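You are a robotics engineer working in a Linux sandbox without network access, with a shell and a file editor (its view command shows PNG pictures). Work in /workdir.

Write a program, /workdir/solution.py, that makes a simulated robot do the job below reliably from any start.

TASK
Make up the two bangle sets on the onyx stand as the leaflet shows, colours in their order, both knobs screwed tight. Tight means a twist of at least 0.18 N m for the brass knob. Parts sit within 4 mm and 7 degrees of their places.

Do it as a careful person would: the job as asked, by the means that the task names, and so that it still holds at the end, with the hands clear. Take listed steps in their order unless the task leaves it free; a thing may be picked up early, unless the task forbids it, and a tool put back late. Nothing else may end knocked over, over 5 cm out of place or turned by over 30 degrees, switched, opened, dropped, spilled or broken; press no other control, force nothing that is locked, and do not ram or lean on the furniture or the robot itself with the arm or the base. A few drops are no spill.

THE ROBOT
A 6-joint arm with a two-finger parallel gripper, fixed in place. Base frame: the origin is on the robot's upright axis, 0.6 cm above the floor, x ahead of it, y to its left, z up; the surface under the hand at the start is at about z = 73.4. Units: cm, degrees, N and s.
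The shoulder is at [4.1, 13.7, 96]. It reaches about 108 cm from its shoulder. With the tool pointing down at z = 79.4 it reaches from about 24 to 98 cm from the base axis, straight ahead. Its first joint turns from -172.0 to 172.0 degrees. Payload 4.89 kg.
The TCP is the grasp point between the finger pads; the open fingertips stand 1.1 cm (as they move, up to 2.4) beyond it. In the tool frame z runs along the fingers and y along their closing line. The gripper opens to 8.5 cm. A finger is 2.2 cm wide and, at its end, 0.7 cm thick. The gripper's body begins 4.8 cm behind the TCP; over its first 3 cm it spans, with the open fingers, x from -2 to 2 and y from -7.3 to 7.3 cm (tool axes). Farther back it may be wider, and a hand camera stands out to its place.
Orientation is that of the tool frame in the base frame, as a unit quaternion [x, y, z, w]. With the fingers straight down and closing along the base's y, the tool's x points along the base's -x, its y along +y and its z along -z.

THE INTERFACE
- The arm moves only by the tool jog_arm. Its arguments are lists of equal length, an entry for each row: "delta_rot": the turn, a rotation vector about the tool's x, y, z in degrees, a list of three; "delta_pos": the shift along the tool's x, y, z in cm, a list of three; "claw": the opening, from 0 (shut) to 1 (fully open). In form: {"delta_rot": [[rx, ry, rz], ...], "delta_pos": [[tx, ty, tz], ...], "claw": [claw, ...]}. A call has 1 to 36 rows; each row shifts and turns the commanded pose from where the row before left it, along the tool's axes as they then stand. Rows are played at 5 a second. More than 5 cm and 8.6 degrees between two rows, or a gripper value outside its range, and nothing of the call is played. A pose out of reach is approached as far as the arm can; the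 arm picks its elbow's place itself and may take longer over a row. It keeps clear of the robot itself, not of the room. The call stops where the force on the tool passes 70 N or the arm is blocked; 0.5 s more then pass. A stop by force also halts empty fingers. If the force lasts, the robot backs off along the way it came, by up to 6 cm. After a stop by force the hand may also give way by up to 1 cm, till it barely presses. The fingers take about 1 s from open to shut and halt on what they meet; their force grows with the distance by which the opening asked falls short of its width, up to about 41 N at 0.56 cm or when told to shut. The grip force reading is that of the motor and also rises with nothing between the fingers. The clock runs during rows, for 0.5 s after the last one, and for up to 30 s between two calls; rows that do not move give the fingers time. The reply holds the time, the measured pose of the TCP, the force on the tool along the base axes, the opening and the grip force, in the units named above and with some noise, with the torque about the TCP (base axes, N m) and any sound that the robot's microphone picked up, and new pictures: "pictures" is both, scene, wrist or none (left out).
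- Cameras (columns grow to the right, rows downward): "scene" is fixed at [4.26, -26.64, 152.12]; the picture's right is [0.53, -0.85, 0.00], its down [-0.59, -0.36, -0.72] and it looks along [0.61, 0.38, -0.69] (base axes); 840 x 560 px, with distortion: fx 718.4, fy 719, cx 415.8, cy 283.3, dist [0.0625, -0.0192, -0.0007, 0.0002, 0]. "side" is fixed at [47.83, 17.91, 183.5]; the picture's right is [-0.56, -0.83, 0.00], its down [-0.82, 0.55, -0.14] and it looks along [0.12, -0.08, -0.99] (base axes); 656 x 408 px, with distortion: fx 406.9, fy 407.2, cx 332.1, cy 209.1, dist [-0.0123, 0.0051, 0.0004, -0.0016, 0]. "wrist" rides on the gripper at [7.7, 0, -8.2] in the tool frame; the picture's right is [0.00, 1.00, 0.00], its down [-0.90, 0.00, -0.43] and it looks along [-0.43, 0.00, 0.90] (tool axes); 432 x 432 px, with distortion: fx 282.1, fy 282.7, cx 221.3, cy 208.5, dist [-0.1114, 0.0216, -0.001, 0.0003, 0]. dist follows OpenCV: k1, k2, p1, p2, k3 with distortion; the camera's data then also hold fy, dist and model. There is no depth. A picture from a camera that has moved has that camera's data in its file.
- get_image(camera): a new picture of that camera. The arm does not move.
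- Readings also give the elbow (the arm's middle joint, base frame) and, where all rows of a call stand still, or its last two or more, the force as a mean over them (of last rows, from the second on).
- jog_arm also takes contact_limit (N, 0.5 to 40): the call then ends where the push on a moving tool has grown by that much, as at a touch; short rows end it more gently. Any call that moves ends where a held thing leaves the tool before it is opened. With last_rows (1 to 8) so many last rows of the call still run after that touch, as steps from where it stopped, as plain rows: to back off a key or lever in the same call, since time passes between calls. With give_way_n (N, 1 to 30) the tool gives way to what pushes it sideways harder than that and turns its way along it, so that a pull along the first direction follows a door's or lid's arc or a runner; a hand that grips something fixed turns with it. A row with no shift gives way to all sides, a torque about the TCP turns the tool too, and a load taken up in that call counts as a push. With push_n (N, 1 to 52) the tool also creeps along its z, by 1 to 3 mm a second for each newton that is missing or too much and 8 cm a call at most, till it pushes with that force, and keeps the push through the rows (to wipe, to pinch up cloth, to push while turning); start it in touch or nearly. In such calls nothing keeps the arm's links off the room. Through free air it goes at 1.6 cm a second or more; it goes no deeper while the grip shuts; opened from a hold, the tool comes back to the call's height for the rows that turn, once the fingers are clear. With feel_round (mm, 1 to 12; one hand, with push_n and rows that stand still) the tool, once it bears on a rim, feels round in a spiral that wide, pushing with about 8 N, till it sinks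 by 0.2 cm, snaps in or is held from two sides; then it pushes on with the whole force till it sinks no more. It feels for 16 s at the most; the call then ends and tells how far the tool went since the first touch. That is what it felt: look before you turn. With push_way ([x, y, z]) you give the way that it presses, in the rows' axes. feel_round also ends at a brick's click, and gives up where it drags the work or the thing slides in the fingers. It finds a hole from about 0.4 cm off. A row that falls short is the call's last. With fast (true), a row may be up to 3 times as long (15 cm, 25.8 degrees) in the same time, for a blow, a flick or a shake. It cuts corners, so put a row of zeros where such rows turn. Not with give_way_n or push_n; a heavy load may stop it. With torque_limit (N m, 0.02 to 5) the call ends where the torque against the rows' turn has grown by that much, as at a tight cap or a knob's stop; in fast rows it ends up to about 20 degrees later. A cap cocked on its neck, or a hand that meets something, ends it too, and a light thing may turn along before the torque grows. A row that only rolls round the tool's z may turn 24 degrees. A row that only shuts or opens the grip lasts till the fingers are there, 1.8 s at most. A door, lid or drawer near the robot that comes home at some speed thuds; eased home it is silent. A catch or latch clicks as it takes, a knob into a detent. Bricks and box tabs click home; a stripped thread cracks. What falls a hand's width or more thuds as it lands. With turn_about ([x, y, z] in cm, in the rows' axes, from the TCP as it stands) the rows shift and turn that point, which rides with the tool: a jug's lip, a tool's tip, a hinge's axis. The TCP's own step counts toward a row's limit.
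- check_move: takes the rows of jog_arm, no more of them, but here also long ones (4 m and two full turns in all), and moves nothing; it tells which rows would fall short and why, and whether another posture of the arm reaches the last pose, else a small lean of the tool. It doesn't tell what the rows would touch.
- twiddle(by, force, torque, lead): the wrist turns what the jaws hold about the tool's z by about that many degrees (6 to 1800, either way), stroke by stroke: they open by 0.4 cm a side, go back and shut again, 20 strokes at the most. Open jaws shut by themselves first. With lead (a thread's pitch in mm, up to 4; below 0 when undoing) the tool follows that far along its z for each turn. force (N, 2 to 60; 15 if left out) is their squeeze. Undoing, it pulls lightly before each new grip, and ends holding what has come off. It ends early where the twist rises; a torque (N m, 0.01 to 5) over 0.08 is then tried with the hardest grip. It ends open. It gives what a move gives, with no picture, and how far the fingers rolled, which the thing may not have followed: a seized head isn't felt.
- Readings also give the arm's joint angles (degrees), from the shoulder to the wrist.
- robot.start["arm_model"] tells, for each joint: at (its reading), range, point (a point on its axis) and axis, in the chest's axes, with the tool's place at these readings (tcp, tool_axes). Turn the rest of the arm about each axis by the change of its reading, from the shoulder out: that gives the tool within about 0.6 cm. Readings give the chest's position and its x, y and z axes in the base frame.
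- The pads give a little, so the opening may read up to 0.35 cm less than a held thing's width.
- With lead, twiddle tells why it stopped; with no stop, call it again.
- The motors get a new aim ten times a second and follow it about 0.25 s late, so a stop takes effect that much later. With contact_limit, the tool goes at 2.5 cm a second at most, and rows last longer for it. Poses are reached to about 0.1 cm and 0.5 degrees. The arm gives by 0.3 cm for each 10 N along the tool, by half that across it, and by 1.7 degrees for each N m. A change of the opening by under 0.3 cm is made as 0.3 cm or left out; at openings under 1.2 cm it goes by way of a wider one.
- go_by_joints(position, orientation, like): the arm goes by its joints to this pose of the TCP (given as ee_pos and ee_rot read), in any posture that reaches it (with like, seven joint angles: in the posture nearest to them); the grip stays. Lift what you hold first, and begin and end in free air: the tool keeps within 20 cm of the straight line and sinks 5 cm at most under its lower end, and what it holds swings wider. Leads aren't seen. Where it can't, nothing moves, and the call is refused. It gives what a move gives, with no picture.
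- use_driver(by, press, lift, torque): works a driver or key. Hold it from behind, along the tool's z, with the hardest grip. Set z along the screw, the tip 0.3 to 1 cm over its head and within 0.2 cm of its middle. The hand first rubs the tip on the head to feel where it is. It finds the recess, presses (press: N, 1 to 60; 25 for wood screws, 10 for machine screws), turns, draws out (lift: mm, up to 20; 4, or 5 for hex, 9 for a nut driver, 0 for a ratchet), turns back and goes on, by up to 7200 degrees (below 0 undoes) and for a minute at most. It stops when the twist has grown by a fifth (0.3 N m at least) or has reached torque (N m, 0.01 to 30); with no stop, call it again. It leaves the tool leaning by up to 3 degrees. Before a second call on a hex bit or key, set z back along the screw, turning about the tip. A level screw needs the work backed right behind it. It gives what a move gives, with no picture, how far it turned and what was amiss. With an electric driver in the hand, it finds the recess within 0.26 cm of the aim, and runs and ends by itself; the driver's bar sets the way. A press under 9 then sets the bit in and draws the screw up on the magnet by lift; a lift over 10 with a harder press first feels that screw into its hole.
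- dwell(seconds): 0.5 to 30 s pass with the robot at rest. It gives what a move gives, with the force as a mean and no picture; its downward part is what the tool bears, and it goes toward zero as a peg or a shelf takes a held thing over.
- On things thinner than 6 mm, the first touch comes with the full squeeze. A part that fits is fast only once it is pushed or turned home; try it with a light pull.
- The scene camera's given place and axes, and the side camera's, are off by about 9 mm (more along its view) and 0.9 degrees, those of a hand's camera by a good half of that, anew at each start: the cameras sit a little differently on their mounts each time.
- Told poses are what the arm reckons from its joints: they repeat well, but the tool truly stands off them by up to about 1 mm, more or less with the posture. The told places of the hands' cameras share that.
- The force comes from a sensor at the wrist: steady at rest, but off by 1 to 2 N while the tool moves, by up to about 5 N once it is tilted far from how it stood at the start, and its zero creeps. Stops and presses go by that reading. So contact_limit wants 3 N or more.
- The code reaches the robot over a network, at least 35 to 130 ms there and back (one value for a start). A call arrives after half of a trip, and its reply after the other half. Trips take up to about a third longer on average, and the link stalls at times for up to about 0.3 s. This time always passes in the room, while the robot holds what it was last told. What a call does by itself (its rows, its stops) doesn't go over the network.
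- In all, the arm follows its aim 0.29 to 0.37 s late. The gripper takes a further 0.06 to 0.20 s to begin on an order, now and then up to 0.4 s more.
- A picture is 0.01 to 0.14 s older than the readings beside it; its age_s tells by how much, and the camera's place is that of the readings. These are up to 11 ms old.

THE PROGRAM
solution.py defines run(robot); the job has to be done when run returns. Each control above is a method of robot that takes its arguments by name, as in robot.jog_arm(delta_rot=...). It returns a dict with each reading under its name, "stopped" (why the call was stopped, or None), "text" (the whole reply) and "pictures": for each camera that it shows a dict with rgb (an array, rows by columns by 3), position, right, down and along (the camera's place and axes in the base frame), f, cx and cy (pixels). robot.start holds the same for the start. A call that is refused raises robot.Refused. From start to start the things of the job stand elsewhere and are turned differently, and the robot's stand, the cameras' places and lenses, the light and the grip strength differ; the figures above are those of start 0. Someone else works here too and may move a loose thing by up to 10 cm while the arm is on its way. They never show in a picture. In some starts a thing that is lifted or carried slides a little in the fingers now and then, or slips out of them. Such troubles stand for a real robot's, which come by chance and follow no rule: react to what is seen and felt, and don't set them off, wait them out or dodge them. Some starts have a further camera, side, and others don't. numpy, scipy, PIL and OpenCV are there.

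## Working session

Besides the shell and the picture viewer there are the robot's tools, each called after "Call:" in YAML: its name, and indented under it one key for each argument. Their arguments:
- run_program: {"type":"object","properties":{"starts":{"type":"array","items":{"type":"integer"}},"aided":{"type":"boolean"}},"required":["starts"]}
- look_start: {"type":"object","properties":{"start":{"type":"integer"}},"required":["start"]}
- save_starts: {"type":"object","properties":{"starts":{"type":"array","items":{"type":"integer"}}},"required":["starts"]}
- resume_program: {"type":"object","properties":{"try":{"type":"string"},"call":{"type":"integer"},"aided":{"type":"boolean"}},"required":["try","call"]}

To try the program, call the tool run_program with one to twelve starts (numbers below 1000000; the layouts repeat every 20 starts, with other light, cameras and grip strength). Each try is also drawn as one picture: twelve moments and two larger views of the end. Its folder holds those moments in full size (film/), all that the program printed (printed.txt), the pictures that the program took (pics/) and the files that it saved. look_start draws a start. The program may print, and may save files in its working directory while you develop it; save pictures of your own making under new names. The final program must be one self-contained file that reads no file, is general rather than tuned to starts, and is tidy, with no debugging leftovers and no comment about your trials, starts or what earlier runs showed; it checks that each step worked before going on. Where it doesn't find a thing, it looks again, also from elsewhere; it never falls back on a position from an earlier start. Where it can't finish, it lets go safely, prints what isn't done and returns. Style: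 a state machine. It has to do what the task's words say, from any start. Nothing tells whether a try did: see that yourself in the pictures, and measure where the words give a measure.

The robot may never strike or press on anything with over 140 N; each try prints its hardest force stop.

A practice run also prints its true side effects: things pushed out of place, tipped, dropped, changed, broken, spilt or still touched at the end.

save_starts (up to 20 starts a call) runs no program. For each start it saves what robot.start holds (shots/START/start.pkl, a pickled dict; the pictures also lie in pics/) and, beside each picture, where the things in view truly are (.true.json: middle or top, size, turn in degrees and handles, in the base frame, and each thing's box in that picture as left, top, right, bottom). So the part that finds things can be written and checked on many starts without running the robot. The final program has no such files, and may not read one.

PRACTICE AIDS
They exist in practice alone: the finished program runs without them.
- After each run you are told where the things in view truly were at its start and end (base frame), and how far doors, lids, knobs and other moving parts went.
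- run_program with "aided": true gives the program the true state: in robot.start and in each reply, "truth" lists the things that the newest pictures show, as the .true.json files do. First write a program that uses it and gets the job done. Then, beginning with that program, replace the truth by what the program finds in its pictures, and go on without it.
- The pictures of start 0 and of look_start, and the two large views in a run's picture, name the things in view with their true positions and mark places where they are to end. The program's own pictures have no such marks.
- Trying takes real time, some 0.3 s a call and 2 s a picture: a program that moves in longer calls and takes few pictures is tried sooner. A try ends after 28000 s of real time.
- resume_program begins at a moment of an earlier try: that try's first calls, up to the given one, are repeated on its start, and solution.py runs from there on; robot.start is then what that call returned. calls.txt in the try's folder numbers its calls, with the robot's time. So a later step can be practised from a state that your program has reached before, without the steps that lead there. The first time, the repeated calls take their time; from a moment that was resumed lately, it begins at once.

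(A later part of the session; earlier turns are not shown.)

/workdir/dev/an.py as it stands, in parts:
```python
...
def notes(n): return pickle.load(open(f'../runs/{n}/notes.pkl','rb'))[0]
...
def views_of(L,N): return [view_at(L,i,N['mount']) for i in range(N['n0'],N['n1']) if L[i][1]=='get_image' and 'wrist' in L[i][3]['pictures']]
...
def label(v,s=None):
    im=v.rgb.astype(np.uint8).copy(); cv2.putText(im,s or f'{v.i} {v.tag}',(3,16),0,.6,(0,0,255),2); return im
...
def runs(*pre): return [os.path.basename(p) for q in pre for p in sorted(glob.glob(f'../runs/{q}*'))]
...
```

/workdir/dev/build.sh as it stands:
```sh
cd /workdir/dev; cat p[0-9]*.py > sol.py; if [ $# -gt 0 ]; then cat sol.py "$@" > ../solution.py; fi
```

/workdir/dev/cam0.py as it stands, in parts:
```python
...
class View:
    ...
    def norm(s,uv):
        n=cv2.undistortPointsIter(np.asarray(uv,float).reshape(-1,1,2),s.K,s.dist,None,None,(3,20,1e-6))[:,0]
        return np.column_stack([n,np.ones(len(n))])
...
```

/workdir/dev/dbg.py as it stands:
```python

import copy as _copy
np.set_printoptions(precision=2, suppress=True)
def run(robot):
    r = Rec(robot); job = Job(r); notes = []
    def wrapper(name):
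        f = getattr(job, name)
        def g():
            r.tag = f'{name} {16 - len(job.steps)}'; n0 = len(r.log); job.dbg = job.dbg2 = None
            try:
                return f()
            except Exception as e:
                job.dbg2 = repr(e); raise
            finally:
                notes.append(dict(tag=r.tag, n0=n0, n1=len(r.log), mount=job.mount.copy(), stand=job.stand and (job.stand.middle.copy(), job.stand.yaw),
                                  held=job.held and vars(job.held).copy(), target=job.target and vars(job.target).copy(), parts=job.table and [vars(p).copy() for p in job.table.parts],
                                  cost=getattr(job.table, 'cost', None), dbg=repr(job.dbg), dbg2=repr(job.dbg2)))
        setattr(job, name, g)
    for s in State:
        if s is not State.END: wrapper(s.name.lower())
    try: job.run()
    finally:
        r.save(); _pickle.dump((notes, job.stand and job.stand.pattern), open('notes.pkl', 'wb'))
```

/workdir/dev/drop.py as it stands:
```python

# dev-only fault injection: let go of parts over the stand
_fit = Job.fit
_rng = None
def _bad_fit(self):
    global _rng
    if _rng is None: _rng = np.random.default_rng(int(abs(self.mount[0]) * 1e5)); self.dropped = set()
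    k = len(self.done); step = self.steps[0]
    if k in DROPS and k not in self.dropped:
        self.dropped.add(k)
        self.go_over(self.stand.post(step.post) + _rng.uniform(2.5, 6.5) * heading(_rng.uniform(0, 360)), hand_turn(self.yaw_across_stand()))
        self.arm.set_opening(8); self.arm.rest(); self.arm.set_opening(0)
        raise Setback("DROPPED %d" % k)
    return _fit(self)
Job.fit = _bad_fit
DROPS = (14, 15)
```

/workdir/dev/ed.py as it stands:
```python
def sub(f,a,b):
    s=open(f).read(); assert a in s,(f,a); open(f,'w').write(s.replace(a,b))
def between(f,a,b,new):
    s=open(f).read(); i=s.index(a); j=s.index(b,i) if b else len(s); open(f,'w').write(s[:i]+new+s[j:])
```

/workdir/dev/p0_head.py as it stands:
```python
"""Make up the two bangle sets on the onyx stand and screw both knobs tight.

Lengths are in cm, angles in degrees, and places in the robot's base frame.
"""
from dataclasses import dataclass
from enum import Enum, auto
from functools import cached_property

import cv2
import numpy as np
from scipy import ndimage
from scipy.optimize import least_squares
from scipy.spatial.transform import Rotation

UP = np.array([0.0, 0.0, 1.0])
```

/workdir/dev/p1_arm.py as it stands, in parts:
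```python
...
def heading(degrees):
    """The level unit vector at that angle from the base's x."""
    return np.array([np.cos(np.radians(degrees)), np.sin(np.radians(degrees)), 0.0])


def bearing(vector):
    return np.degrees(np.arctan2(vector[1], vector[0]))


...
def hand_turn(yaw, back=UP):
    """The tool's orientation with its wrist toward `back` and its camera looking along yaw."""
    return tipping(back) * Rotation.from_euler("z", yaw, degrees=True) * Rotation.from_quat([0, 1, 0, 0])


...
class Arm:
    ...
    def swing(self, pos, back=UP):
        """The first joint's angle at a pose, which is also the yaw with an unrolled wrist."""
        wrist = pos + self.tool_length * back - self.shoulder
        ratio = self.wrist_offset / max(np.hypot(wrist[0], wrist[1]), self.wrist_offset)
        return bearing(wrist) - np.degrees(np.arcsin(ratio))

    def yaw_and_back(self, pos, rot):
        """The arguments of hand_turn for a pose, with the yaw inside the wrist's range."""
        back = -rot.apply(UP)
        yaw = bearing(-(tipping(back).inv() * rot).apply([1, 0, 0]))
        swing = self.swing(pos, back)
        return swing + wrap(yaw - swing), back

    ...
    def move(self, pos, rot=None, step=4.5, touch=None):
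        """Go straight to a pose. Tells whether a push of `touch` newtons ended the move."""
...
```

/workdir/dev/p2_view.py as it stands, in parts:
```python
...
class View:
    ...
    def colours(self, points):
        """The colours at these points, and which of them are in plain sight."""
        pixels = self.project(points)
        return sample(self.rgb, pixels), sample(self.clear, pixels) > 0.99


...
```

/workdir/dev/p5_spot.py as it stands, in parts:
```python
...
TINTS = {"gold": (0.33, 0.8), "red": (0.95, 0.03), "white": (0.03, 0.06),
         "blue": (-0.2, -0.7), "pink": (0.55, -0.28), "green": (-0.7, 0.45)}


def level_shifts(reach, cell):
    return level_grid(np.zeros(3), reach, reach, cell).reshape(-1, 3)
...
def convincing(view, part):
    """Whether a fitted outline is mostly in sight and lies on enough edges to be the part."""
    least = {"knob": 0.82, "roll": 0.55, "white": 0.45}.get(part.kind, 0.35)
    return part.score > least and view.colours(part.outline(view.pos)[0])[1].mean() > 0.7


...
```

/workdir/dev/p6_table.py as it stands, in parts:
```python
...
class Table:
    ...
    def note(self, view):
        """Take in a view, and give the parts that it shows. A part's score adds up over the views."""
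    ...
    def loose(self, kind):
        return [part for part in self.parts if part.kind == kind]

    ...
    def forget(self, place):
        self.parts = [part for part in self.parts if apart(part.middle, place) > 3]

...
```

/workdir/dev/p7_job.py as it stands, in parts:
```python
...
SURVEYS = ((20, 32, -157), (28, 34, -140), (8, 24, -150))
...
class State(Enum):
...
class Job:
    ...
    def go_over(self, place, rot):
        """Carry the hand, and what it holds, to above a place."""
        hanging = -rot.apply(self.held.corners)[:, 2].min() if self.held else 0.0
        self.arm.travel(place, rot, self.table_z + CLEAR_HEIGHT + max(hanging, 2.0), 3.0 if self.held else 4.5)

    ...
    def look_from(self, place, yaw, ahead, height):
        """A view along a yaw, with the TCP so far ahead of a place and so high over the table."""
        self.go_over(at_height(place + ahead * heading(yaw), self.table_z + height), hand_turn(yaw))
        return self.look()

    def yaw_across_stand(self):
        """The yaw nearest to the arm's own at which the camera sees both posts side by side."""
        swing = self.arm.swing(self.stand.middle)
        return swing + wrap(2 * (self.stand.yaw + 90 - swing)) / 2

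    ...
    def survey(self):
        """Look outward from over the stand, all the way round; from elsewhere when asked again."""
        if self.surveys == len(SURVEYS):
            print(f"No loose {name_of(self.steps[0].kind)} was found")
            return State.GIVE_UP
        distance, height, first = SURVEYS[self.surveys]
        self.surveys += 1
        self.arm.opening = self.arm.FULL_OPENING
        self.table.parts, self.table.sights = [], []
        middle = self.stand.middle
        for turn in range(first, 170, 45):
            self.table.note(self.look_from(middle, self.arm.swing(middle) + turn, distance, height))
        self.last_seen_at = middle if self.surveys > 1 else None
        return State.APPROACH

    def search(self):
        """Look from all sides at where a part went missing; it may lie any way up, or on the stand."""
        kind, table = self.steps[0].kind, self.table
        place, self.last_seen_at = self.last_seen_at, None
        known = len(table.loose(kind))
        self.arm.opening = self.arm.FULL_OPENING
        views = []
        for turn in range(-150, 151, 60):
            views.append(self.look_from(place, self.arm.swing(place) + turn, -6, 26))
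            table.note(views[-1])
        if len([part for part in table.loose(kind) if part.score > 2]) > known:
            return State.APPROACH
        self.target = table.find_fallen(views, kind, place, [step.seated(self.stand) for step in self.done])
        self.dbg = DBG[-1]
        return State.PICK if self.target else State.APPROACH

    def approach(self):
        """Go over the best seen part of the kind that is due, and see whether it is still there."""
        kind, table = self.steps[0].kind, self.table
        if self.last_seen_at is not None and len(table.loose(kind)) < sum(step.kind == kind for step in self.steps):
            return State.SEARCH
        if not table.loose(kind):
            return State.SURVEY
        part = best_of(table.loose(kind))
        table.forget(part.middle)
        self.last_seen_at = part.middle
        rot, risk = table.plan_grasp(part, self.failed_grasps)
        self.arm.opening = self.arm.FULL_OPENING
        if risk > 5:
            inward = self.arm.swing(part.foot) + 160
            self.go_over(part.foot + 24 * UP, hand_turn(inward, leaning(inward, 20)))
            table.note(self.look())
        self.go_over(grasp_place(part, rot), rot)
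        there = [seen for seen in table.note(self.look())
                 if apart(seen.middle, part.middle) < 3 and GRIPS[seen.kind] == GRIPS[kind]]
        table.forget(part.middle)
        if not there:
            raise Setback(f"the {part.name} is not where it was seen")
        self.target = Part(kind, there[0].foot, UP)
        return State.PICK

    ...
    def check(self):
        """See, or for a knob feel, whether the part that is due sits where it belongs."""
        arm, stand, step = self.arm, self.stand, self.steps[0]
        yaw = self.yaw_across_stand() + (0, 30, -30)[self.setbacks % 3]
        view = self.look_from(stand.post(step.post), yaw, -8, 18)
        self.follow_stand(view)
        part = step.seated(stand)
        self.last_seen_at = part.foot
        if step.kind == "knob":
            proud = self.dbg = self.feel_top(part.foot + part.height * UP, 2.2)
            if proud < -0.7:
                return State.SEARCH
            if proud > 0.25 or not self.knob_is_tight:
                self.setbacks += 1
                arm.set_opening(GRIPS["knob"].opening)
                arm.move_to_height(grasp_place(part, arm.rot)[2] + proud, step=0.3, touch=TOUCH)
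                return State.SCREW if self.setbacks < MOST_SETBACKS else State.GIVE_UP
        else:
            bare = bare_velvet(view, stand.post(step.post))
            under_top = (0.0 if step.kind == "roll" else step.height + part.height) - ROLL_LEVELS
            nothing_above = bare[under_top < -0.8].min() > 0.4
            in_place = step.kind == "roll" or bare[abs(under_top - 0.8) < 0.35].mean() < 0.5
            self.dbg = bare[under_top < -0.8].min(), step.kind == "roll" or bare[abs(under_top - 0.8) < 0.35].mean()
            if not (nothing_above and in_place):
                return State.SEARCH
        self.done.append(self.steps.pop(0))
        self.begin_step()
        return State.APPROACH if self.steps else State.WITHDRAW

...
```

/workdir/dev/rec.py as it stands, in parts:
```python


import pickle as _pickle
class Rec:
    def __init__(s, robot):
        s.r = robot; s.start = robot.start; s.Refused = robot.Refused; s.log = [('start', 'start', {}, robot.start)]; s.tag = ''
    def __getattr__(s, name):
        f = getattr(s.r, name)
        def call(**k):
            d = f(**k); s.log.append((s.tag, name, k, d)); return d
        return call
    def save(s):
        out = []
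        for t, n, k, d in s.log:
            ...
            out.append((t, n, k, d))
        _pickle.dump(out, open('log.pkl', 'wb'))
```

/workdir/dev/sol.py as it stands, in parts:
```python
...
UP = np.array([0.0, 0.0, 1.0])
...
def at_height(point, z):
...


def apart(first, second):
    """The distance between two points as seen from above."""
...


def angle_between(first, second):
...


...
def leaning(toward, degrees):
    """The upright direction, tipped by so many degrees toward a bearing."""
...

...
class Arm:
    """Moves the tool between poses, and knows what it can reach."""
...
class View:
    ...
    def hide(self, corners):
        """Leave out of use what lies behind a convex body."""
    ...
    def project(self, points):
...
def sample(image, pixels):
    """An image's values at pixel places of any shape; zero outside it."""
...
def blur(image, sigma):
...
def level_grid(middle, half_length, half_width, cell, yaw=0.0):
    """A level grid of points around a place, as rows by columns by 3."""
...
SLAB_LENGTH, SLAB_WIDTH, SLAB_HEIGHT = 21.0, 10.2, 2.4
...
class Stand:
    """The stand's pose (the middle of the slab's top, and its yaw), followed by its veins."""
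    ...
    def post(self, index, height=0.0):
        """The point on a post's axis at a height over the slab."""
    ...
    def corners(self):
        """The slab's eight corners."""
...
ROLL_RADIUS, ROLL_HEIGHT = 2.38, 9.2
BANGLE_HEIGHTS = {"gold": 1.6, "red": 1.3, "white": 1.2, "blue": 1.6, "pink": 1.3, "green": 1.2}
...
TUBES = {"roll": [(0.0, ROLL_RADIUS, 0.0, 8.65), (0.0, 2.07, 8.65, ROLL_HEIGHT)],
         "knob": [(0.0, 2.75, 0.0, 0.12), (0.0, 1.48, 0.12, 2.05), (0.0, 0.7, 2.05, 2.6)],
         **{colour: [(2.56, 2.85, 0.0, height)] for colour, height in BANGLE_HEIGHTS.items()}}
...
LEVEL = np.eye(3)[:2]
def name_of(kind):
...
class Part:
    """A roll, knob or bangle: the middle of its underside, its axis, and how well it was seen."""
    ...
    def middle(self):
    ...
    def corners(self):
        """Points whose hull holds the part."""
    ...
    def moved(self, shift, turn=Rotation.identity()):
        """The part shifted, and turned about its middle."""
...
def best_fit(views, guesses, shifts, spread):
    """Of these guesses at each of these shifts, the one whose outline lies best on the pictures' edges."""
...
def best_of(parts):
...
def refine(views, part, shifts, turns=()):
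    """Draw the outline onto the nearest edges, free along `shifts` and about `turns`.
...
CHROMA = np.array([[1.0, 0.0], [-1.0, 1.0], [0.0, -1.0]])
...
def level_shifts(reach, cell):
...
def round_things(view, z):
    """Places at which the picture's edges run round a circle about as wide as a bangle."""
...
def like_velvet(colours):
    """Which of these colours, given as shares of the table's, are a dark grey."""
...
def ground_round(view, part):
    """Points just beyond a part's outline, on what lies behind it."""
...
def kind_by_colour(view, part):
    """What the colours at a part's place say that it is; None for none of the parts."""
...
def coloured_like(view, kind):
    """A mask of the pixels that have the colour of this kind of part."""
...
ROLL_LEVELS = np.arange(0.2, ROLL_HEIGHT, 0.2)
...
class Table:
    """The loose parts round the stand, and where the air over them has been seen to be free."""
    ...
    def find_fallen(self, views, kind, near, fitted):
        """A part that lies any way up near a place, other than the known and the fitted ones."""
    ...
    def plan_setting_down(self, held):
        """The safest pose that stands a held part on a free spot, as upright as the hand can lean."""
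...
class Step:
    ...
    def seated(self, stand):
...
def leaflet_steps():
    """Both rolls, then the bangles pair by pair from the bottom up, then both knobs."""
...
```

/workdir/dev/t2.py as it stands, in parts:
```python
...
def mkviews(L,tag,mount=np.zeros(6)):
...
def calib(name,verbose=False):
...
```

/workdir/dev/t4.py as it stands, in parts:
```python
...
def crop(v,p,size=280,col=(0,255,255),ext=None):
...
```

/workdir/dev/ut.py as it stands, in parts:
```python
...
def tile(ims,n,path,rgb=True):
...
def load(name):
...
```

```bash
cd /workdir/dev && cp -r . ../dev_bak_012 2>/dev/null; python - <<'E'
from ed import *
between('p5_spot.py','def spot_fallen','ROLL_LEVELS','''def resting(kind, place, axis):
    """A part that lies with this axis on a surface, with its middle over a place of that surface."""
    part = Part(kind, place - axis * TUBES[kind][-1][3] / 2, axis)
    return part.moved((place[2] - part.corners[:, 2].min()) * UP)


def spot_fallen(views, kind, places):
    """The best match for a part of this kind that lies any way up on one of these places."""
    votes, sightings = 0.0, 1.0
    for view in views:
        pixels = view.project(places + 1.5 * UP)
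        pixels_per_cm = view.focal[0] / (view.pos[2] - places[:, 2].min())
        votes += np.sqrt(sample(blur(coloured_like(view, kind), 1.6 * pixels_per_cm), pixels))
        sightings += sample(view.clear, pixels)
    votes /= sightings
    axes = [leaning(toward, tilt) for tilt in range(0, 181, 18)
            for toward in np.linspace(0, 360, 1 + round(19 * np.sin(np.radians(tilt))), endpoint=False)]
    fits = []
    for _ in range(4):
        place = places[votes.argmax()]
        votes[(np.linalg.norm(places - place, axis=1) < 5) & (places[:, 2] == place[2])] = 0
        for cell in (0.45, 0.15):
            guesses = [resting(kind, place, axis) for axis in axes]
            part = best_fit(views, guesses, level_shifts(5 * cell, cell), 0.7 * cell)
            place = at_height(part.middle, place[2])
        for _ in range(3):
            part = refine(views, part, np.eye(3), np.eye(3))
        part.score *= abs(part.corners[:, 2].min() - place[2]) < 0.6
        fits.append(part)
    DBG.append(fits)
    return best_of(fits)

DBG = []
''')
between('p6_table.py','    def find_fallen','    def forget','''    def find_fallen(self, views, kind, near, reach, fitted):
        """The best match for a part that lies any way up on the table or the slab, other than the known ones."""
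        for view in views:
            for part in self.parts + fitted:
                view.hide(part.corners)
        places = level_grid(at_height(near, self.z), reach, reach, 0.5).reshape(-1, 3)
        outside = self.stand.outside(places)
        return spot_fallen(views, kind, np.concatenate([places[outside > 0], places[outside < 0] + SLAB_HEIGHT * UP]))

''')
E
sh build.sh
cat > t17.py <<'E'
from an import *
import sol
for n in sys.argv[1:]:
    L=load(n); r=type('R',(),{})(); r.start=L[0][3]; cnt={}
    for N in notes(n):
        if not N['tag'].startswith('search'): continue
        k=int(N['tag'].split()[1]); cnt[k]=cnt.get(k,0)+1
        if n.endswith('12') and cnt[k] not in (1,2,6): continue
        S=Stand(*N['stand']); T=Table(Arm(r),S); T.parts=[Part(**p) for p in N['parts']]
        V=views_of(L,N); st=leaflet_steps(); c=np.mean([v.hp for v in V],0); t0=time.time()
        p=T.find_fallen(V,st[k].kind,c,22,[s.seated(S) for s in st[:k]])
        tr=[x for x in (V[-1].truth or []) if 'knob' in x['name']]
        print(n,N['tag'],N['n0'],'d',round(apart(p.middle,c)),p.middle-[0,0,T.z],round(angle_between(p.axis,UP)),[round(float(f.score),2) for f in sol.DBG[-1]],'true',[(np.array(x['centre'])-[0,0,T.z],x.get('tilt')) for x in tr],round(time.time()-t0))
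E
python t17.py 012_start12 012_start11 012_start15 012_start16
```

```text
012_start12 search 14 451 d 6 [ 56.53 -34.22   3.75] 178 [0.74, 0.73, 0.21, 0.21] true [(array([ 56.5, -34.3,   3.8]), 179)] 13
012_start12 search 14 495 d 6 [ 56.51 -34.23   3.75] 177 [0.73, 0.73, 0.21, 0.21] true [(array([ 56.5, -34.3,   3.8]), 179)] 13
012_start12 search 14 659 d 4 [ 83.29 -29.08   1.5 ] 127 [0.84, 0.0, 0.0, 0.28] true [(array([ 83.3, -29. ,   1.7]), 126)] 13
012_start12 search 15 761 d 8 [ 56.27 -30.52   3.96] 126 [0.77, 0.34, 0.33, 0.0] true [(array([ 62. , -31.1,  13. ]), 0)] 13
012_start12 search 15 801 d 8 [ 56.22 -30.83   3.97] 126 [0.7, 0.33, 0.34, 0.42] true [(array([ 62. , -31.1,  13. ]), 0)] 14
012_start12 search 15 951 d 8 [ 56.27 -30.62   3.98] 126 [0.78, 0.29, 0.33, 0.37] true [(array([ 62. , -31.1,  13. ]), 0)] 13
012_start11 search 14 451 d 6 [ 58.27 -41.48   1.36] 179 [0.86, 0.0, 0.88, 0.3] true [(array([ 79.4, -20.3,   1.4]), 0)] 13
012_start11 search 15 555 d 23 [ 72.86 -53.74   1.32] 168 [0.76, 0.41, 0.47, 0.35] true [(array([ 72.8, -53.8,   1.4]), 170)] 13
012_start11 search 15 588 d 5 [ 72.29 -57.67   2.43] 108 [0.46, 0.4, 0.38, 0.41] true [(array([ 72.8, -53.8,   1.4]), 170)] 12
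012_start11 search 15 621 d 13 [ 67.89 -65.78   3.41] 74 [0.37, 0.43, 0.49, 0.37] true [(array([ 72.8, -53.8,   1.4]), 170)] 13
012_start11 search 15 647 d 12 [ 67.9  -65.95   3.49] 76 [0.4, 0.48, 0.5, 0.37] true [(array([ 72.8, -53.8,   1.4]), 170)] 12
012_start11 search 15 679 d 4 [ 75.5  -56.91   2.12] 107 [0.34, 0.47, 0.41, 0.51] true [(array([ 72.8, -53.8,   1.4]), 170)] 12
012_start11 search 15 709 d 4 [ 75.64 -56.91   2.07] 107 [0.35, 0.5, 0.52, 0.4] true [(array([ 72.8, -53.8,   1.4]), 170)] 12
012_start11 search 15 735 d 4 [ 75.6  -57.03   1.87] 107 [0.4, 0.48, 0.43, 0.49] true [(array([ 72.8, -53.8,   1.4]), 170)] 13
012_start11 search 15 761 d 18 [ 54.12 -50.07   4.16] 124 [0.34, 0.43, 0.46, 0.41] true [(array([ 72.8, -53.8,   1.4]), 170)] 12
012_start11 search 15 826 d 22 [ 72.82 -53.75   1.34] 168 [0.95, 0.0, 0.0, 0.46] true [(array([ 72.8, -53.8,   1.4]), 170)] 13
012_start11 search 15 853 d 7 [ 76.4  -57.68   1.82] 121 [0.45, 0.43, 0.42, 0.54] true [(array([ 72.8, -53.8,   1.4]), 170)] 12
012_start11 search 15 892 d 26 [ 74.32 -58.03   3.59] 55 [0.35, 0.38, 0.29, 0.35] true [(array([ 72.8, -53.8,   1.4]), 170)] 13
012_start11 search 15 936 d 22 [ 72.83 -53.75   1.34] 168 [0.63, 0.95, 0.0, 0.49] true [(array([ 72.8, -53.8,   1.4]), 170)] 13
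012_start11 search 15 971 d 5 [ 74.51 -53.41   1.31] 174 [0.97, 0.44, 0.34, 0.42] true [(array([ 74.5, -53.5,   1.4]), 172)] 12
012_start11 search 15 1004 d 2 [ 74.54 -53.36   1.34] 172 [0.0, 0.99, 0.35, 0.31] true [(array([ 74.5, -53.4,   1.4]), 170)] 12
012_start11 search 15 1031 d 19 [ 74.55 -53.37   1.39] 172 [0.45, 0.96, 0.43, 0.96] true [(array([ 74.5, -53.4,   1.4]), 170)] 13
012_start15 search 14 476 d 6 [ 59.33 -47.31   3.82] 1 [0.78, 0.78, 0.28, 0.45] true [(array([ 72.8 , -43.7 ,   1.36]), 0)] 13
012_start15 search 15 603 d 20 [ 61.71 -72.75   2.3 ] 105 [0.51, 0.52, 0.44, 0.43] true [(array([ 54.8 , -43.9 ,  12.96]), 0)] 11
012_start16 search 14 454 d 0 [ 60.81 -42.89   1.33] 178 [0.99, 0.99, 0.53, 0.53] true [(array([ 48.2, -59.5,   1.4]), 0)] 11
012_start16 search 15 560 d 25 [ 56.76 -70.58   2.64] 80 [0.44, 0.37, 0.36, 0.44] true [(array([ 58.9, -53.8,   1.4]), 0)] 12
```

```bash
cd /workdir/dev && cat > t18.py <<'E'
from an import *
ims=[]
for n,n0 in (('012_start11',588),):
    L=load(n); N=[N for N in notes(n) if N['n0']==n0 and N['tag'].startswith('search')][0]
    V=views_of(L,N)
    ims+=[cv2.resize(label(v),(300,300)) for v in V]+[cv2.resize(np.uint8(np.dstack([coloured_like(v,'knob')*255]*3)),(300,300)) for v in V]
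for n,n0 in (('012_start15',603),('012_start16',560)):
    L=load(n); N=[N for N in notes(n) if N['n0']==n0 and N['tag'].startswith('search')][0]
    V=views_of(L,N)
    ims+=[cv2.resize(label(v),(300,300)) for v in V]
tile(ims,6,'../v/a.png')
E
python t18.py; python t14.py 012_start15 012_start16 | cut -c1-110 | grep -v "^recover\|^fit\|^screw"
```

```text
== 012_start15
check 14 468  | tgt [ 39.75 -53.66   0.  ] 0 0.0 | true [(array([ 72.8 , -43.7 ,   1.36]), 0)] 
search 14 476  | tgt [ 59.31 -47.32   2.52] 1 0.77 | true [(array([ 72.8 , -43.7 ,   1.36]), 0)] 
pick 14 495  | tgt [ 59.31 -47.32   2.52] 1 0.77 | true [(array([ 72.8 , -43.7 ,   1.36]), 0)] core=np.float64
set_down 14 506  | tgt [ 59.31 -47.32   2.52] 1 0.77 | true [] 
approach 14 513  | tgt [ 78.15 -27.5    0.  ] 0 0.0 | true [(array([ 72.8 , -43.7 ,   1.36]), 0)] 
pick 14 517  | tgt [ 78.15 -27.5    0.  ] 0 0.0 | true [(array([ 72.8 , -43.7 ,   1.36]), 0)] ., 0., 1.]), sco
approach 14 532  | tgt [ 72.77 -43.77   0.  ] 0 0.0 | true [(array([ 72.8 , -43.7 ,   1.36]), 0)] 
pick 14 535  | tgt [ 72.77 -43.77   0.  ] 0 0.0 | true [(array([ 72.8 , -43.7 ,   1.36]), 0)] core=np.float64(
check 14 560  | tgt [ 72.77 -43.77   0.  ] 0 0.0 | true [(array([ 54.8 , -43.9 ,  12.96]), 0)] 
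approach 15 572  | tgt [ 78.25 -28.01   0.  ] 0 0.0 | true [(array([ 54.8 , -43.9 ,  12.96]), 0)] 
pick 15 575  | tgt [ 78.25 -28.01   0.  ] 0 0.0 | true [(array([ 54.8 , -43.9 ,  12.96]), 0)] core=np.float64(
check 15 594  | tgt [ 78.25 -28.01   0.  ] 0 0.0 | true [(array([ 54.8 , -43.9 ,  12.96]), 0)] 
search 15 603  | tgt [ 68.2  -69.16   6.78] 104 0.52 | true [(array([ 54.8 , -43.9 ,  12.96]), 0)] 
pick 15 622 'the fingers met something beside the kno | tgt [ 68.2  -69.16   6.78] 104 0.52 | true [(array([ 5
approach 15 635 'the knob is not where it was seen')" | tgt [ 68.2  -69.16   6.78] 104 0.52 | true [(array([ 5
approach 15 641  | tgt [ 47.96 -51.61   0.  ] 0 0.0 | true [(array([ 54.8 , -43.9 ,  12.96]), 0)] 
pick 15 644  | tgt [ 47.96 -51.61   0.  ] 0 0.0 | true [(array([ 54.8 , -43.9 ,  12.96]), 0)] core=np.float64(
approach 15 659  | tgt [ 48.03 -52.11   0.  ] 0 0.0 | true [(array([ 54.8 , -43.9 ,  12.96]), 0)] 
pick 15 662  | tgt [ 48.03 -52.11   0.  ] 0 0.0 | true [(array([ 54.8 , -43.9 ,  12.96]), 0)] core=np.float64(
check 15 689  | tgt [ 48.03 -52.11   0.  ] 0 0.0 | true [(array([ 54.8 , -43.9 ,  12.96]), 0)] 
withdraw 16 699  | tgt [ 48.03 -52.11   0.  ] 0 0.0 | true [] 
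== 012_start16
approach 14 454  | tgt [ 32.98 -45.36   0.  ] 0 0.0 | true [] 
search 14 454  | tgt [ 60.6  -42.89   2.37] 55 0.55 | true [(array([ 48.2, -59.5,   1.4]), 0)] 
pick 14 472  | tgt [ 60.6  -42.89   2.37] 55 0.55 | true [(array([ 48.2, -59.5,   1.4]), 0)] ore=np.float64(0.
set_down 14 481  | tgt [ 60.6  -42.89   2.37] 55 0.55 | true [] 
approach 14 488  | tgt [ 73.98 -35.39   0.  ] 0 0.0 | true [(array([ 48.2, -59.5,   1.4]), 0)] 
pick 14 492  | tgt [ 73.98 -35.39   0.  ] 0 0.0 | true [(array([ 48.2, -59.5,   1.4]), 0)] , 0., 1.]), score=n
check 14 521  | tgt [ 73.98 -35.39   0.  ] 0 0.0 | true [(array([ 48.2, -59.5,   1.4]), 0)] 
approach 15 530  | tgt [ 48.22 -59.46   0.  ] 0 0.0 | true [(array([ 48.2, -59.5,   1.4]), 0)] 
pick 15 533  | tgt [ 48.22 -59.46   0.  ] 0 0.0 | true [(array([ 48.2, -59.5,   1.4]), 0)] ., 0., 1.]), score=
check 15 552  | tgt [ 48.22 -59.46   0.  ] 0 0.0 | true [(array([ 58.9, -53.8,   1.4]), 0)] 
search 15 560  | tgt [ 48.22 -59.46   0.  ] 0 0.0 | true [(array([ 58.9, -53.8,   1.4]), 0)] 
approach 15 579  | tgt [ 58.86 -53.78   0.  ] 0 0.0 | true [(array([ 58.9, -53.8,   1.4]), 0)] 
pick 15 582  | tgt [ 58.86 -53.78   0.  ] 0 0.0 | true [(array([ 58.9, -53.8,   1.4]), 0)] core=np.float64(0.6
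check 15 609  | tgt [ 58.86 -53.78   0.  ] 0 0.0 | true [(array([ 45.2, -49. ,  13. ]), 0)] 
withdraw 16 620  | tgt [ 58.86 -53.78   0.  ] 0 0.0 | true [] 
```

View /workdir/v/a.png

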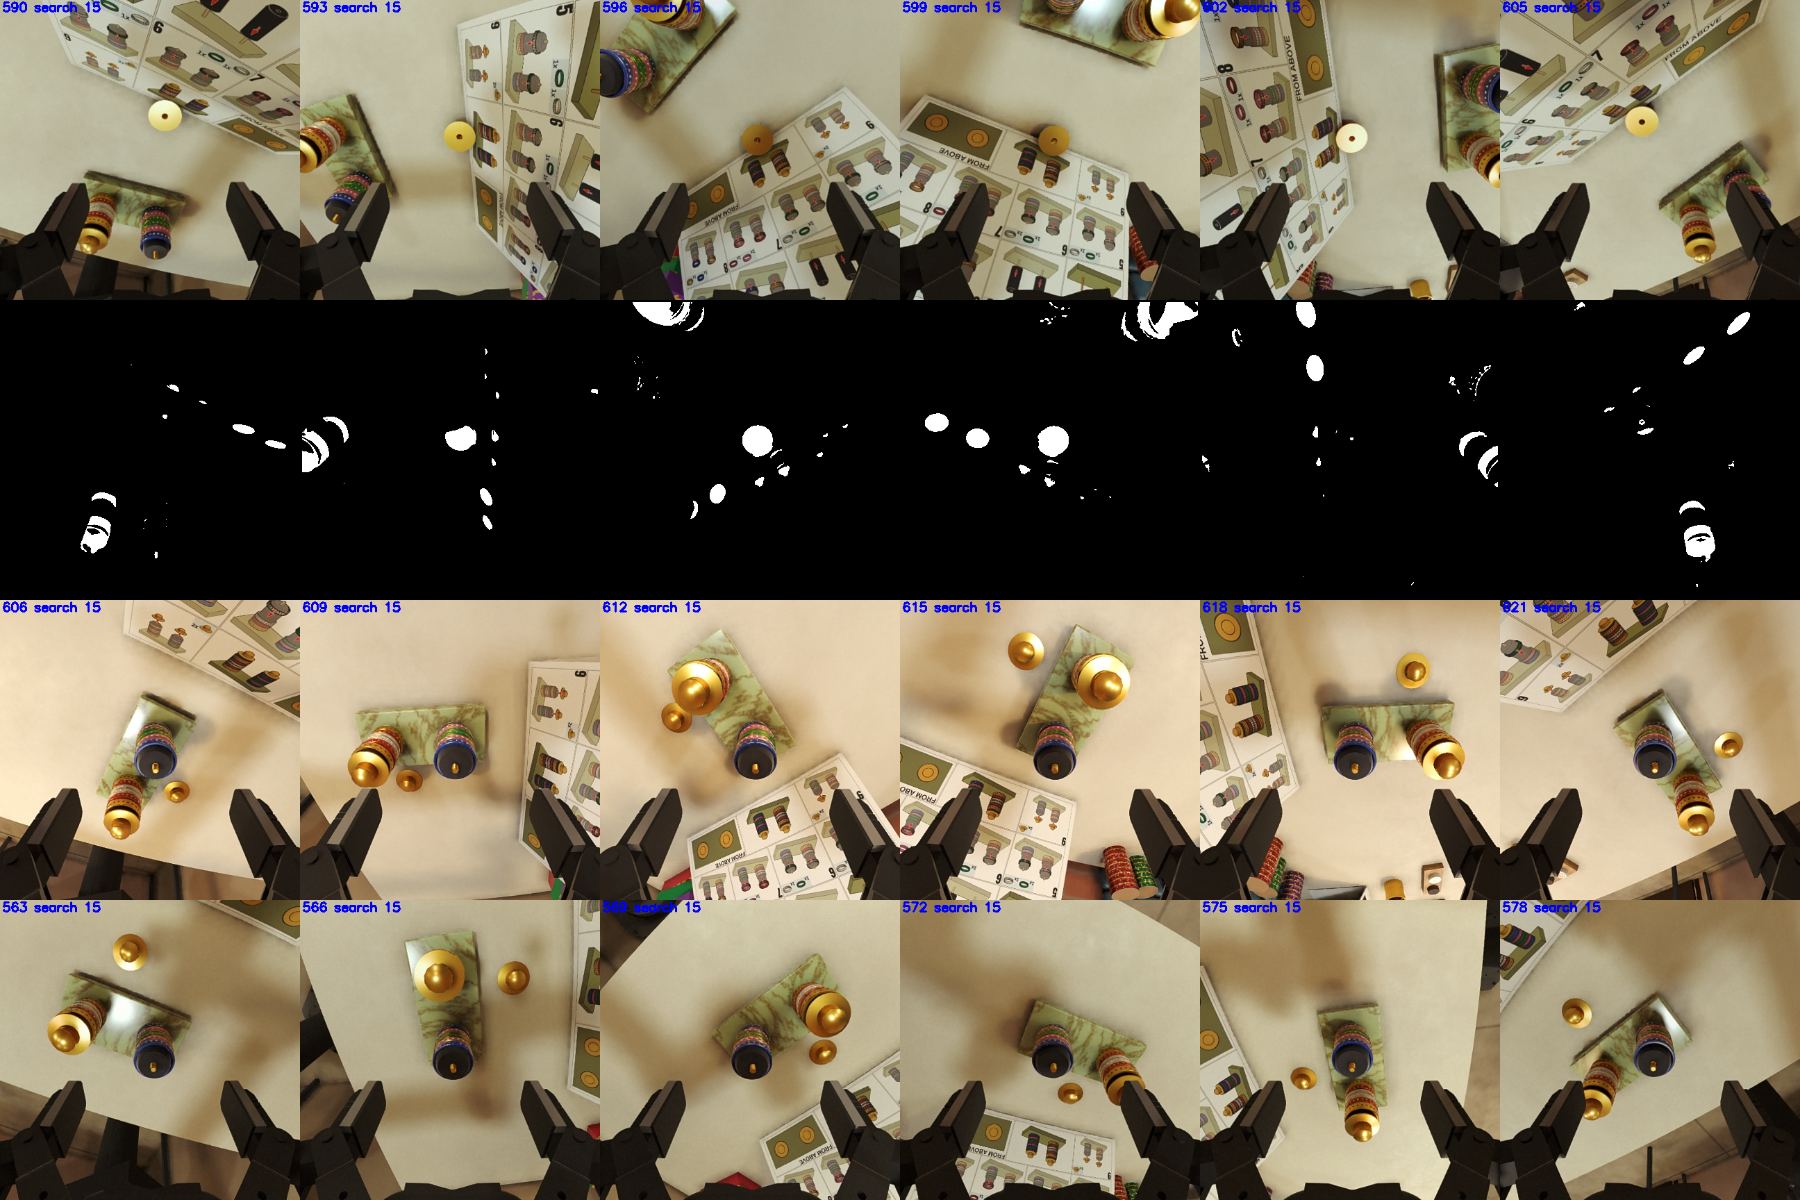

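```bash
cd /workdir/dev && python - <<'E'
from ed import *
sub('p0_head.py','from dataclasses import','from copy import deepcopy\nfrom dataclasses import')
between('p6_table.py','    def find_fallen','    def forget','''    def find_fallen(self, views, kind, near, reach, known):
        """The best match for a part that lies any way up on the table or the slab, other than the known ones."""
        views = deepcopy(views)
        for view in views:
            for part in known:
                view.hide(part.corners)
        places = level_grid(at_height(near, self.z), reach, reach, 0.5).reshape(-1, 3)
        places[self.stand.outside(places) < 0, 2] += SLAB_HEIGHT
        part = spot_fallen(views, kind, places)
        if angle_between(part.axis, UP) < 5 and part.foot[2] < self.z + 0.6:
            return Part(kind, at_height(part.foot, self.z), UP, part.score)
        return part

''')
sub('p5_spot.py','for tilt in range(0, 181, 18)\n','for tilt in range(0, 91 if kind in BANGLE_HEIGHTS else 181, 18)\n')
sub('p5_spot.py','''    least = {"knob": 0.82, "roll": 0.55, "white": 0.45}.get(part.kind, 0.35)
    return part.score > least and''','''    return part.score > LEAST_SCORES[part.kind] and''')
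sub('p5_spot.py','''"green": (-0.7, 0.45)}
''','''"green": (-0.7, 0.45)}
# The share of a part's outline that has to lie on edges.
LEAST_SCORES = {**dict.fromkeys(TINTS, 0.35), "white": 0.45, "roll": 0.55, "knob": 0.82}
''')
between('p7_job.py','        middle = self.stand.middle\n        for turn in range(first','    def approach','''        middle = self.stand.middle
        views = self.look_round(middle, range(first, 170, 45), distance, height)
        self.last_seen_at = None
        if self.surveys > 1 and not self.table.loose(kind):
            self.last_seen_at = self.table.find_fallen(views, kind, middle, 45, self.known_parts()).middle
        return State.APPROACH

    def search(self):
        """Look from all sides at where a part went missing; it may lie any way up, or on the stand."""
        kind, known = self.steps[0].kind, self.known_parts()
        place, self.last_seen_at = self.last_seen_at, None
        for _ in range(2):
            part = self.table.find_fallen(self.look_round(place, range(-150, 151, 60), -6, 26), kind, place, 22, known)
            if part.score < max(0.8 * LEAST_SCORES[kind], 0.4):
                return State.APPROACH
            if apart(part.middle, place) < 10:
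                break
            place = part.middle
        self.table.forget(part.middle)
        self.target = part
        return State.PICK

''')
sub('p7_job.py','''        if self.surveys == len(SURVEYS):
            print(f"No loose {name_of(self.steps[0].kind)} was found")''','''        kind = self.steps[0].kind
        if self.surveys == len(SURVEYS):
            print(f"No loose {name_of(kind)} was found")''')
sub('p7_job.py','''        self.surveys += 1
        self.arm.opening = self.arm.FULL_OPENING
''','''        self.surveys += 1
''')
sub('p7_job.py','''    def yaw_across_stand(self):''','''    def look_round(self, place, turns, ahead, height):
        """Views at several turns of the wrist; the parts that they show are noted."""
        self.arm.opening = self.arm.FULL_OPENING
        views = [self.look_from(place, self.arm.swing(place) + turn, ahead, height) for turn in turns]
        for view in views:
            self.table.note(view)
        return views

    def known_parts(self):
        """The fitted parts, and the loose ones that several views have shown."""
        return [step.seated(self.stand) for step in self.done] + [part for part in self.table.parts if part.score > 1]

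    def yaw_across_stand(self):''')
sub('p7_job.py','''        if self.last_seen_at is not None and len(table.loose(kind)) < sum(step.kind == kind for step in self.steps):
''','''        one_missing = len(table.loose(kind)) < sum(step.kind == kind for step in self.steps)
        if self.last_seen_at is not None and (one_missing or self.failed_grasps):
''')
sub('p7_job.py','''            if proud < -0.7:
                return State.SEARCH''','''            if proud < -0.7:
                return State.APPROACH''')
sub('p7_job.py','''            if not (nothing_above and in_place):
                return State.SEARCH''','''            if not (nothing_above and in_place):
                return State.APPROACH''')
sub('t17.py','[s.seated(S) for s in st[:k]])','[s.seated(S) for s in st[:k]]+[Part(**p) for p in PN["parts"] if p["score"]>1])')
sub('t17.py','for N in notes(n):','for PN,N in zip(notes(n),notes(n)[1:]):')
sub('t17.py',"if n.endswith('12') and cnt[k] not in (1,2,6): continue","if cnt[k] not in (1,2,3,6): continue")
E
sh build.sh; python t17.py 012_start11 012_start15 012_start16 & python t7.py 008_start1 008_start3 008_start6 008_start7; wait
cat > t19.py <<'E'
from an import *
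A=[]
for n in runs(*sys.argv[1:]):
    for N in notes(n):
        if N['tag'].startswith('check') and N['dbg'].startswith('('):
            a,b=eval(N['dbg']); A.append((a,0 if b is True else b,n,N['tag']))
print(len(A)); print(sorted(A)[:5]); print(sorted(A,key=lambda a:-a[1])[:5])
E
python t19.py 011 012
```

```text
miss 008_start1 brass knob hover  12
miss 008_start3 green stone bangle survey 8
miss 008_start6 gold stone bangle survey 1
miss 008_start7 brass knob hover  8
0.2503874964184231
roll 38 [0.82 0.88 1.  ]
knob 19 [0.87 0.96 1.  ]
gold 32 [0.65 0.82 1.  ]
red 41 [0.66 0.84 1.  ]
white 36 [0.5  0.54 0.97]
blue 38 [0.68 0.81 1.  ]
pink 38 [0.55 0.78 0.99]
green 39 [0.7  0.76 1.  ]
27
012_start11 search 14 451 d 6 [ 58.27 -41.48   1.36] 179 [0.86, 0.0, 0.88, 0.3] true [(array([ 79.4, -20.3,   1.4]), 0)] 12
012_start11 search 15 555 d 23 [ 72.86 -53.74   1.32] 168 [0.76, 0.41, 0.47, 0.35] true [(array([ 72.8, -53.8,   1.4]), 170)] 12
012_start11 search 15 588 d 2 [ 72.84 -53.72   1.39] 172 [0.38, 0.37, 0.41, 0.99] true [(array([ 72.8, -53.8,   1.4]), 170)] 12
012_start11 search 15 621 d 1 [ 72.86 -53.71   1.38] 172 [0.31, 0.48, 0.99, 0.37] true [(array([ 72.8, -53.8,   1.4]), 170)] 13
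012_start11 search 15 709 d 13 [ 68.46 -66.59   3.34] 71 [0.41, 0.5, 0.48, 0.4] true [(array([ 72.8, -53.8,   1.4]), 170)] 12
012_start15 search 14 476 d 6 [ 59.33 -47.31   3.82] 1 [0.78, 0.78, 0.28, 0.45] true [(array([ 72.8 , -43.7 ,   1.36]), 0)] 12
012_start15 search 15 603 d 14 [ 47.99 -51.6    1.3 ] 0 [0.98, 0.33, 0.51, 0.32] true [(array([ 54.8 , -43.9 ,  12.96]), 0)] 12
012_start16 search 14 454 d 0 [ 60.81 -42.89   1.33] 178 [0.99, 0.99, 0.53, 0.53] true [(array([ 48.2, -59.5,   1.4]), 0)] 12
012_start16 search 15 560 d 15 [ 58.86 -53.75   1.3 ] 0 [1.0, 0.44, 0.37, 0.34] true [(array([ 58.9, -53.8,   1.4]), 0)] 12
56
[(np.float64(0.9523809523809523), np.float64(0.011904761904761904), '012_start16', 'check 6'), (np.float64(1.0), 0, '012_start11', 'check 0'), (np.float64(1.0), 0, '012_start11', 'check 1'), (np.float64(1.0), np.float64(0.0), '012_start11', 'check 10'), (np.float64(1.0), np.float64(0.0), '012_start11', 'check 11')]
[(np.float64(1.0), np.float64(0.31746031746031744), '012_start16', 'check 3'), (np.float64(1.0), np.float64(0.2857142857142857), '012_start16', 'check 13'), (np.float64(1.0), np.float64(0.23809523809523805), '012_start12', 'check 13'), (np.float64(1.0), np.float64(0.19047619047619047), '012_start11', 'check 13'), (np.float64(1.0), np.float64(0.17460317460317457), '012_start12', 'check 3')]
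```

View /workdir/v/a.png

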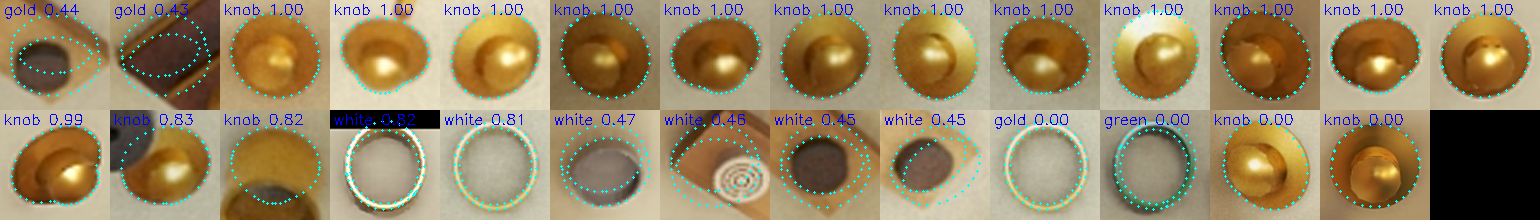

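```bash
cd /workdir/dev && cat > t20.py <<'E'
from an import *
ims=[]
st=leaflet_steps()
for n in runs('011','012'):
    L=load(n); o=[]
    for N in notes(n):
        if N['tag'] in ('check 3','check 13'):
            v=views_of(L,N)[0]; S=Stand(*N['stand']); s=st[int(N['tag'][6:])]; foot=S.post(1)
            facing = bearing(v.pos - foot)
            side = ROLL_RADIUS * np.array([heading(facing + turn) for turn in range(-40, 41, 4)])
            rgb, _ = v.colours(foot + side + ROLL_LEVELS[:, None, None] * UP)
            u=s.height+1.6-ROLL_LEVELS
            a=rgb[abs(u-.8)<.35].reshape(-1,3)/v.white; b=rgb[u<-.8].reshape(-1,3)/v.white
            ca=np.log(a+.04)@CHROMA; cb=np.log(b+.04)@CHROMA
            o.append(f"{like_velvet(a).mean():.2f} y{np.percentile(ca[:,1],[25,50,75])} velvet {np.median(cb,0)} {b.mean():.2f}")
            if n.startswith('012'): ims.append(crop(v,Part('roll',foot,UP),300))
    print(n,*o)
tile(ims,4,'../v/a.png')
for n in ('008_start1','008_start7'):
    L,S,m=calib(n); T=S.middle[2]-2.4; t=[t for t in L[0][3]['truth'] if 'knob' in t['name']][0]
    for v in mkviews(L,'hover',m)[::2]:
        if apart(t['centre'],v.pos)<13:
            c=[p for p in round_things(v,T) if apart(p,t['centre'])<2]
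            print(n,len(c),[apart(p,t['centre']) for p in c])
            for pl in c+[at_height(t['centre'],T)]:
                p=best_fit([v],[Part('knob',pl,UP)],level_shifts(.75,.125),.1); print('  ',p.foot-t['centre'],kind_by_colour(v,p),refine([v],p,LEVEL).score,sample(v.plain, v.project(ground_round(v, p))).mean())
E
python t20.py
```

```text
011_start10 0.03 y[-0.59 -0.38 -0.26] velvet [0.09 0.01] 0.20 0.00 y[-0.63 -0.55 -0.4 ] velvet [ 0.08 -0.01] 0.16
011_start13 0.22 y[-0.49 -0.4  -0.31] velvet [0.11 0.06] 0.16 0.22 y[-0.63 -0.4  -0.2 ] velvet [0.13 0.04] 0.11
011_start14 0.19 y[-0.67 -0.6  -0.39] velvet [ 0.06 -0.  ] 0.17 0.05 y[-0.84 -0.59 -0.29] velvet [ 0.04 -0.06] 0.16
011_start2 0.08 y[-0.67 -0.57 -0.47] velvet [0.12 0.04] 0.16 0.13 y[-0.67 -0.47 -0.31] velvet [0.13 0.03] 0.12
011_start4 0.21 y[-0.66 -0.53 -0.28] velvet [0.13 0.07] 0.16 0.22 y[-0.55 -0.34 -0.22] velvet [0.13 0.  ] 0.12
011_start5 0.19 y[-0.57 -0.39 -0.28] velvet [0.11 0.05] 0.17 0.13 y[-0.54 -0.36 -0.24] velvet [0.12 0.  ] 0.14
011_start8 0.00 y[-0.74 -0.7  -0.59] velvet [0.06 0.01] 0.18 0.00 y[-0.73 -0.58 -0.45] velvet [ 0.06 -0.01] 0.14
011_start9 0.03 y[-0.71 -0.58 -0.38] velvet [0.15 0.07] 0.20 0.05 y[-0.75 -0.45 -0.36] velvet [0.15 0.06] 0.16
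012_start11 0.13 y[-0.69 -0.61 -0.43] velvet [0.11 0.08] 0.16 0.19 y[-0.6  -0.38 -0.25] velvet [0.12 0.05] 0.12
012_start12 0.17 y[-0.5  -0.39 -0.31] velvet [0.1  0.07] 0.16 0.24 y[-0.43 -0.35 -0.28] velvet [0.14 0.05] 0.12
012_start15 0.00 y[-0.8  -0.64 -0.52] velvet [ 0.07 -0.01] 0.21 0.00 y[-0.79 -0.6  -0.45] velvet [ 0.07 -0.04] 0.15
012_start16 0.32 y[-0.55 -0.36 -0.2 ] velvet [0.13 0.08] 0.14 0.29 y[-0.52 -0.39 -0.24] velvet [0.12 0.07] 0.11
008_start1 1 [np.float64(0.5614566343845693)]
   [ 0.07  0.18 -1.28] knob 0.7534246575342466 0.78333336
   [ 0.    0.12 -1.28] knob 0.7671232876712328 0.76666665
008_start7 1 [np.float64(0.27150989510668605)]
   [ 0.03 -0.08 -1.27] knob 0.7857142857142857 1.0
   [ 0.   -0.12 -1.27] knob 0.7 1.0
```

View /workdir/v/a.png

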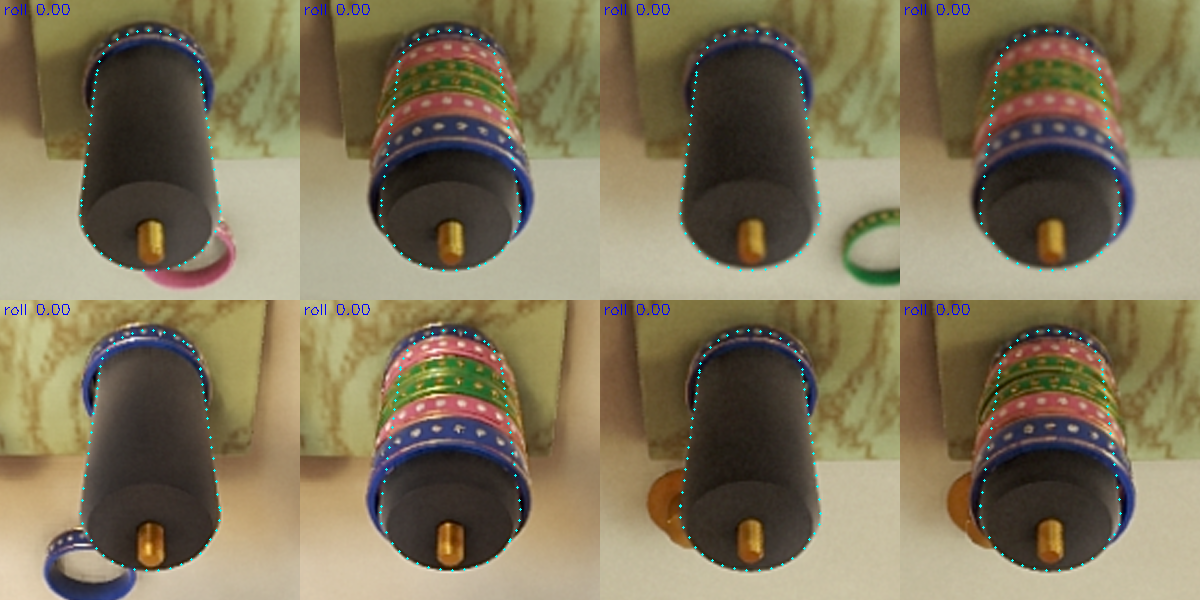

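```bash
cd /workdir/dev && python - <<'E'
from ed import *
sub('p7_job.py','< 0.35].mean() < 0.5','< 0.35].mean() < 0.75')
sub('drop.py','''        self.go_over(self.stand.post(step.post) + _rng.uniform(2.5, 6.5) * heading(_rng.uniform(0, 360)), hand_turn(self.yaw_across_stand()))
''','''        if step.kind == 'roll':
            pos, rot = self.table.plan_setting_down(self.held); yaw = self.arm.yaw_and_back(pos, rot)[0]
            self.go_over(pos, hand_turn(yaw, leaning(yaw, -38))); self.arm.move(pos + 0.5 * UP)
        else:
            self.go_over(self.stand.post(step.post) + _rng.uniform(4, 7.5) * heading(_rng.uniform(0, 360)), hand_turn(self.yaw_across_stand()))
''')
sub('drop.py','DROPS = (14, 15)','DROPS = (1, 5, 8, 15)')
E
sh build.sh rec.py dbg.py drop.py
```

```text
(no output)
```

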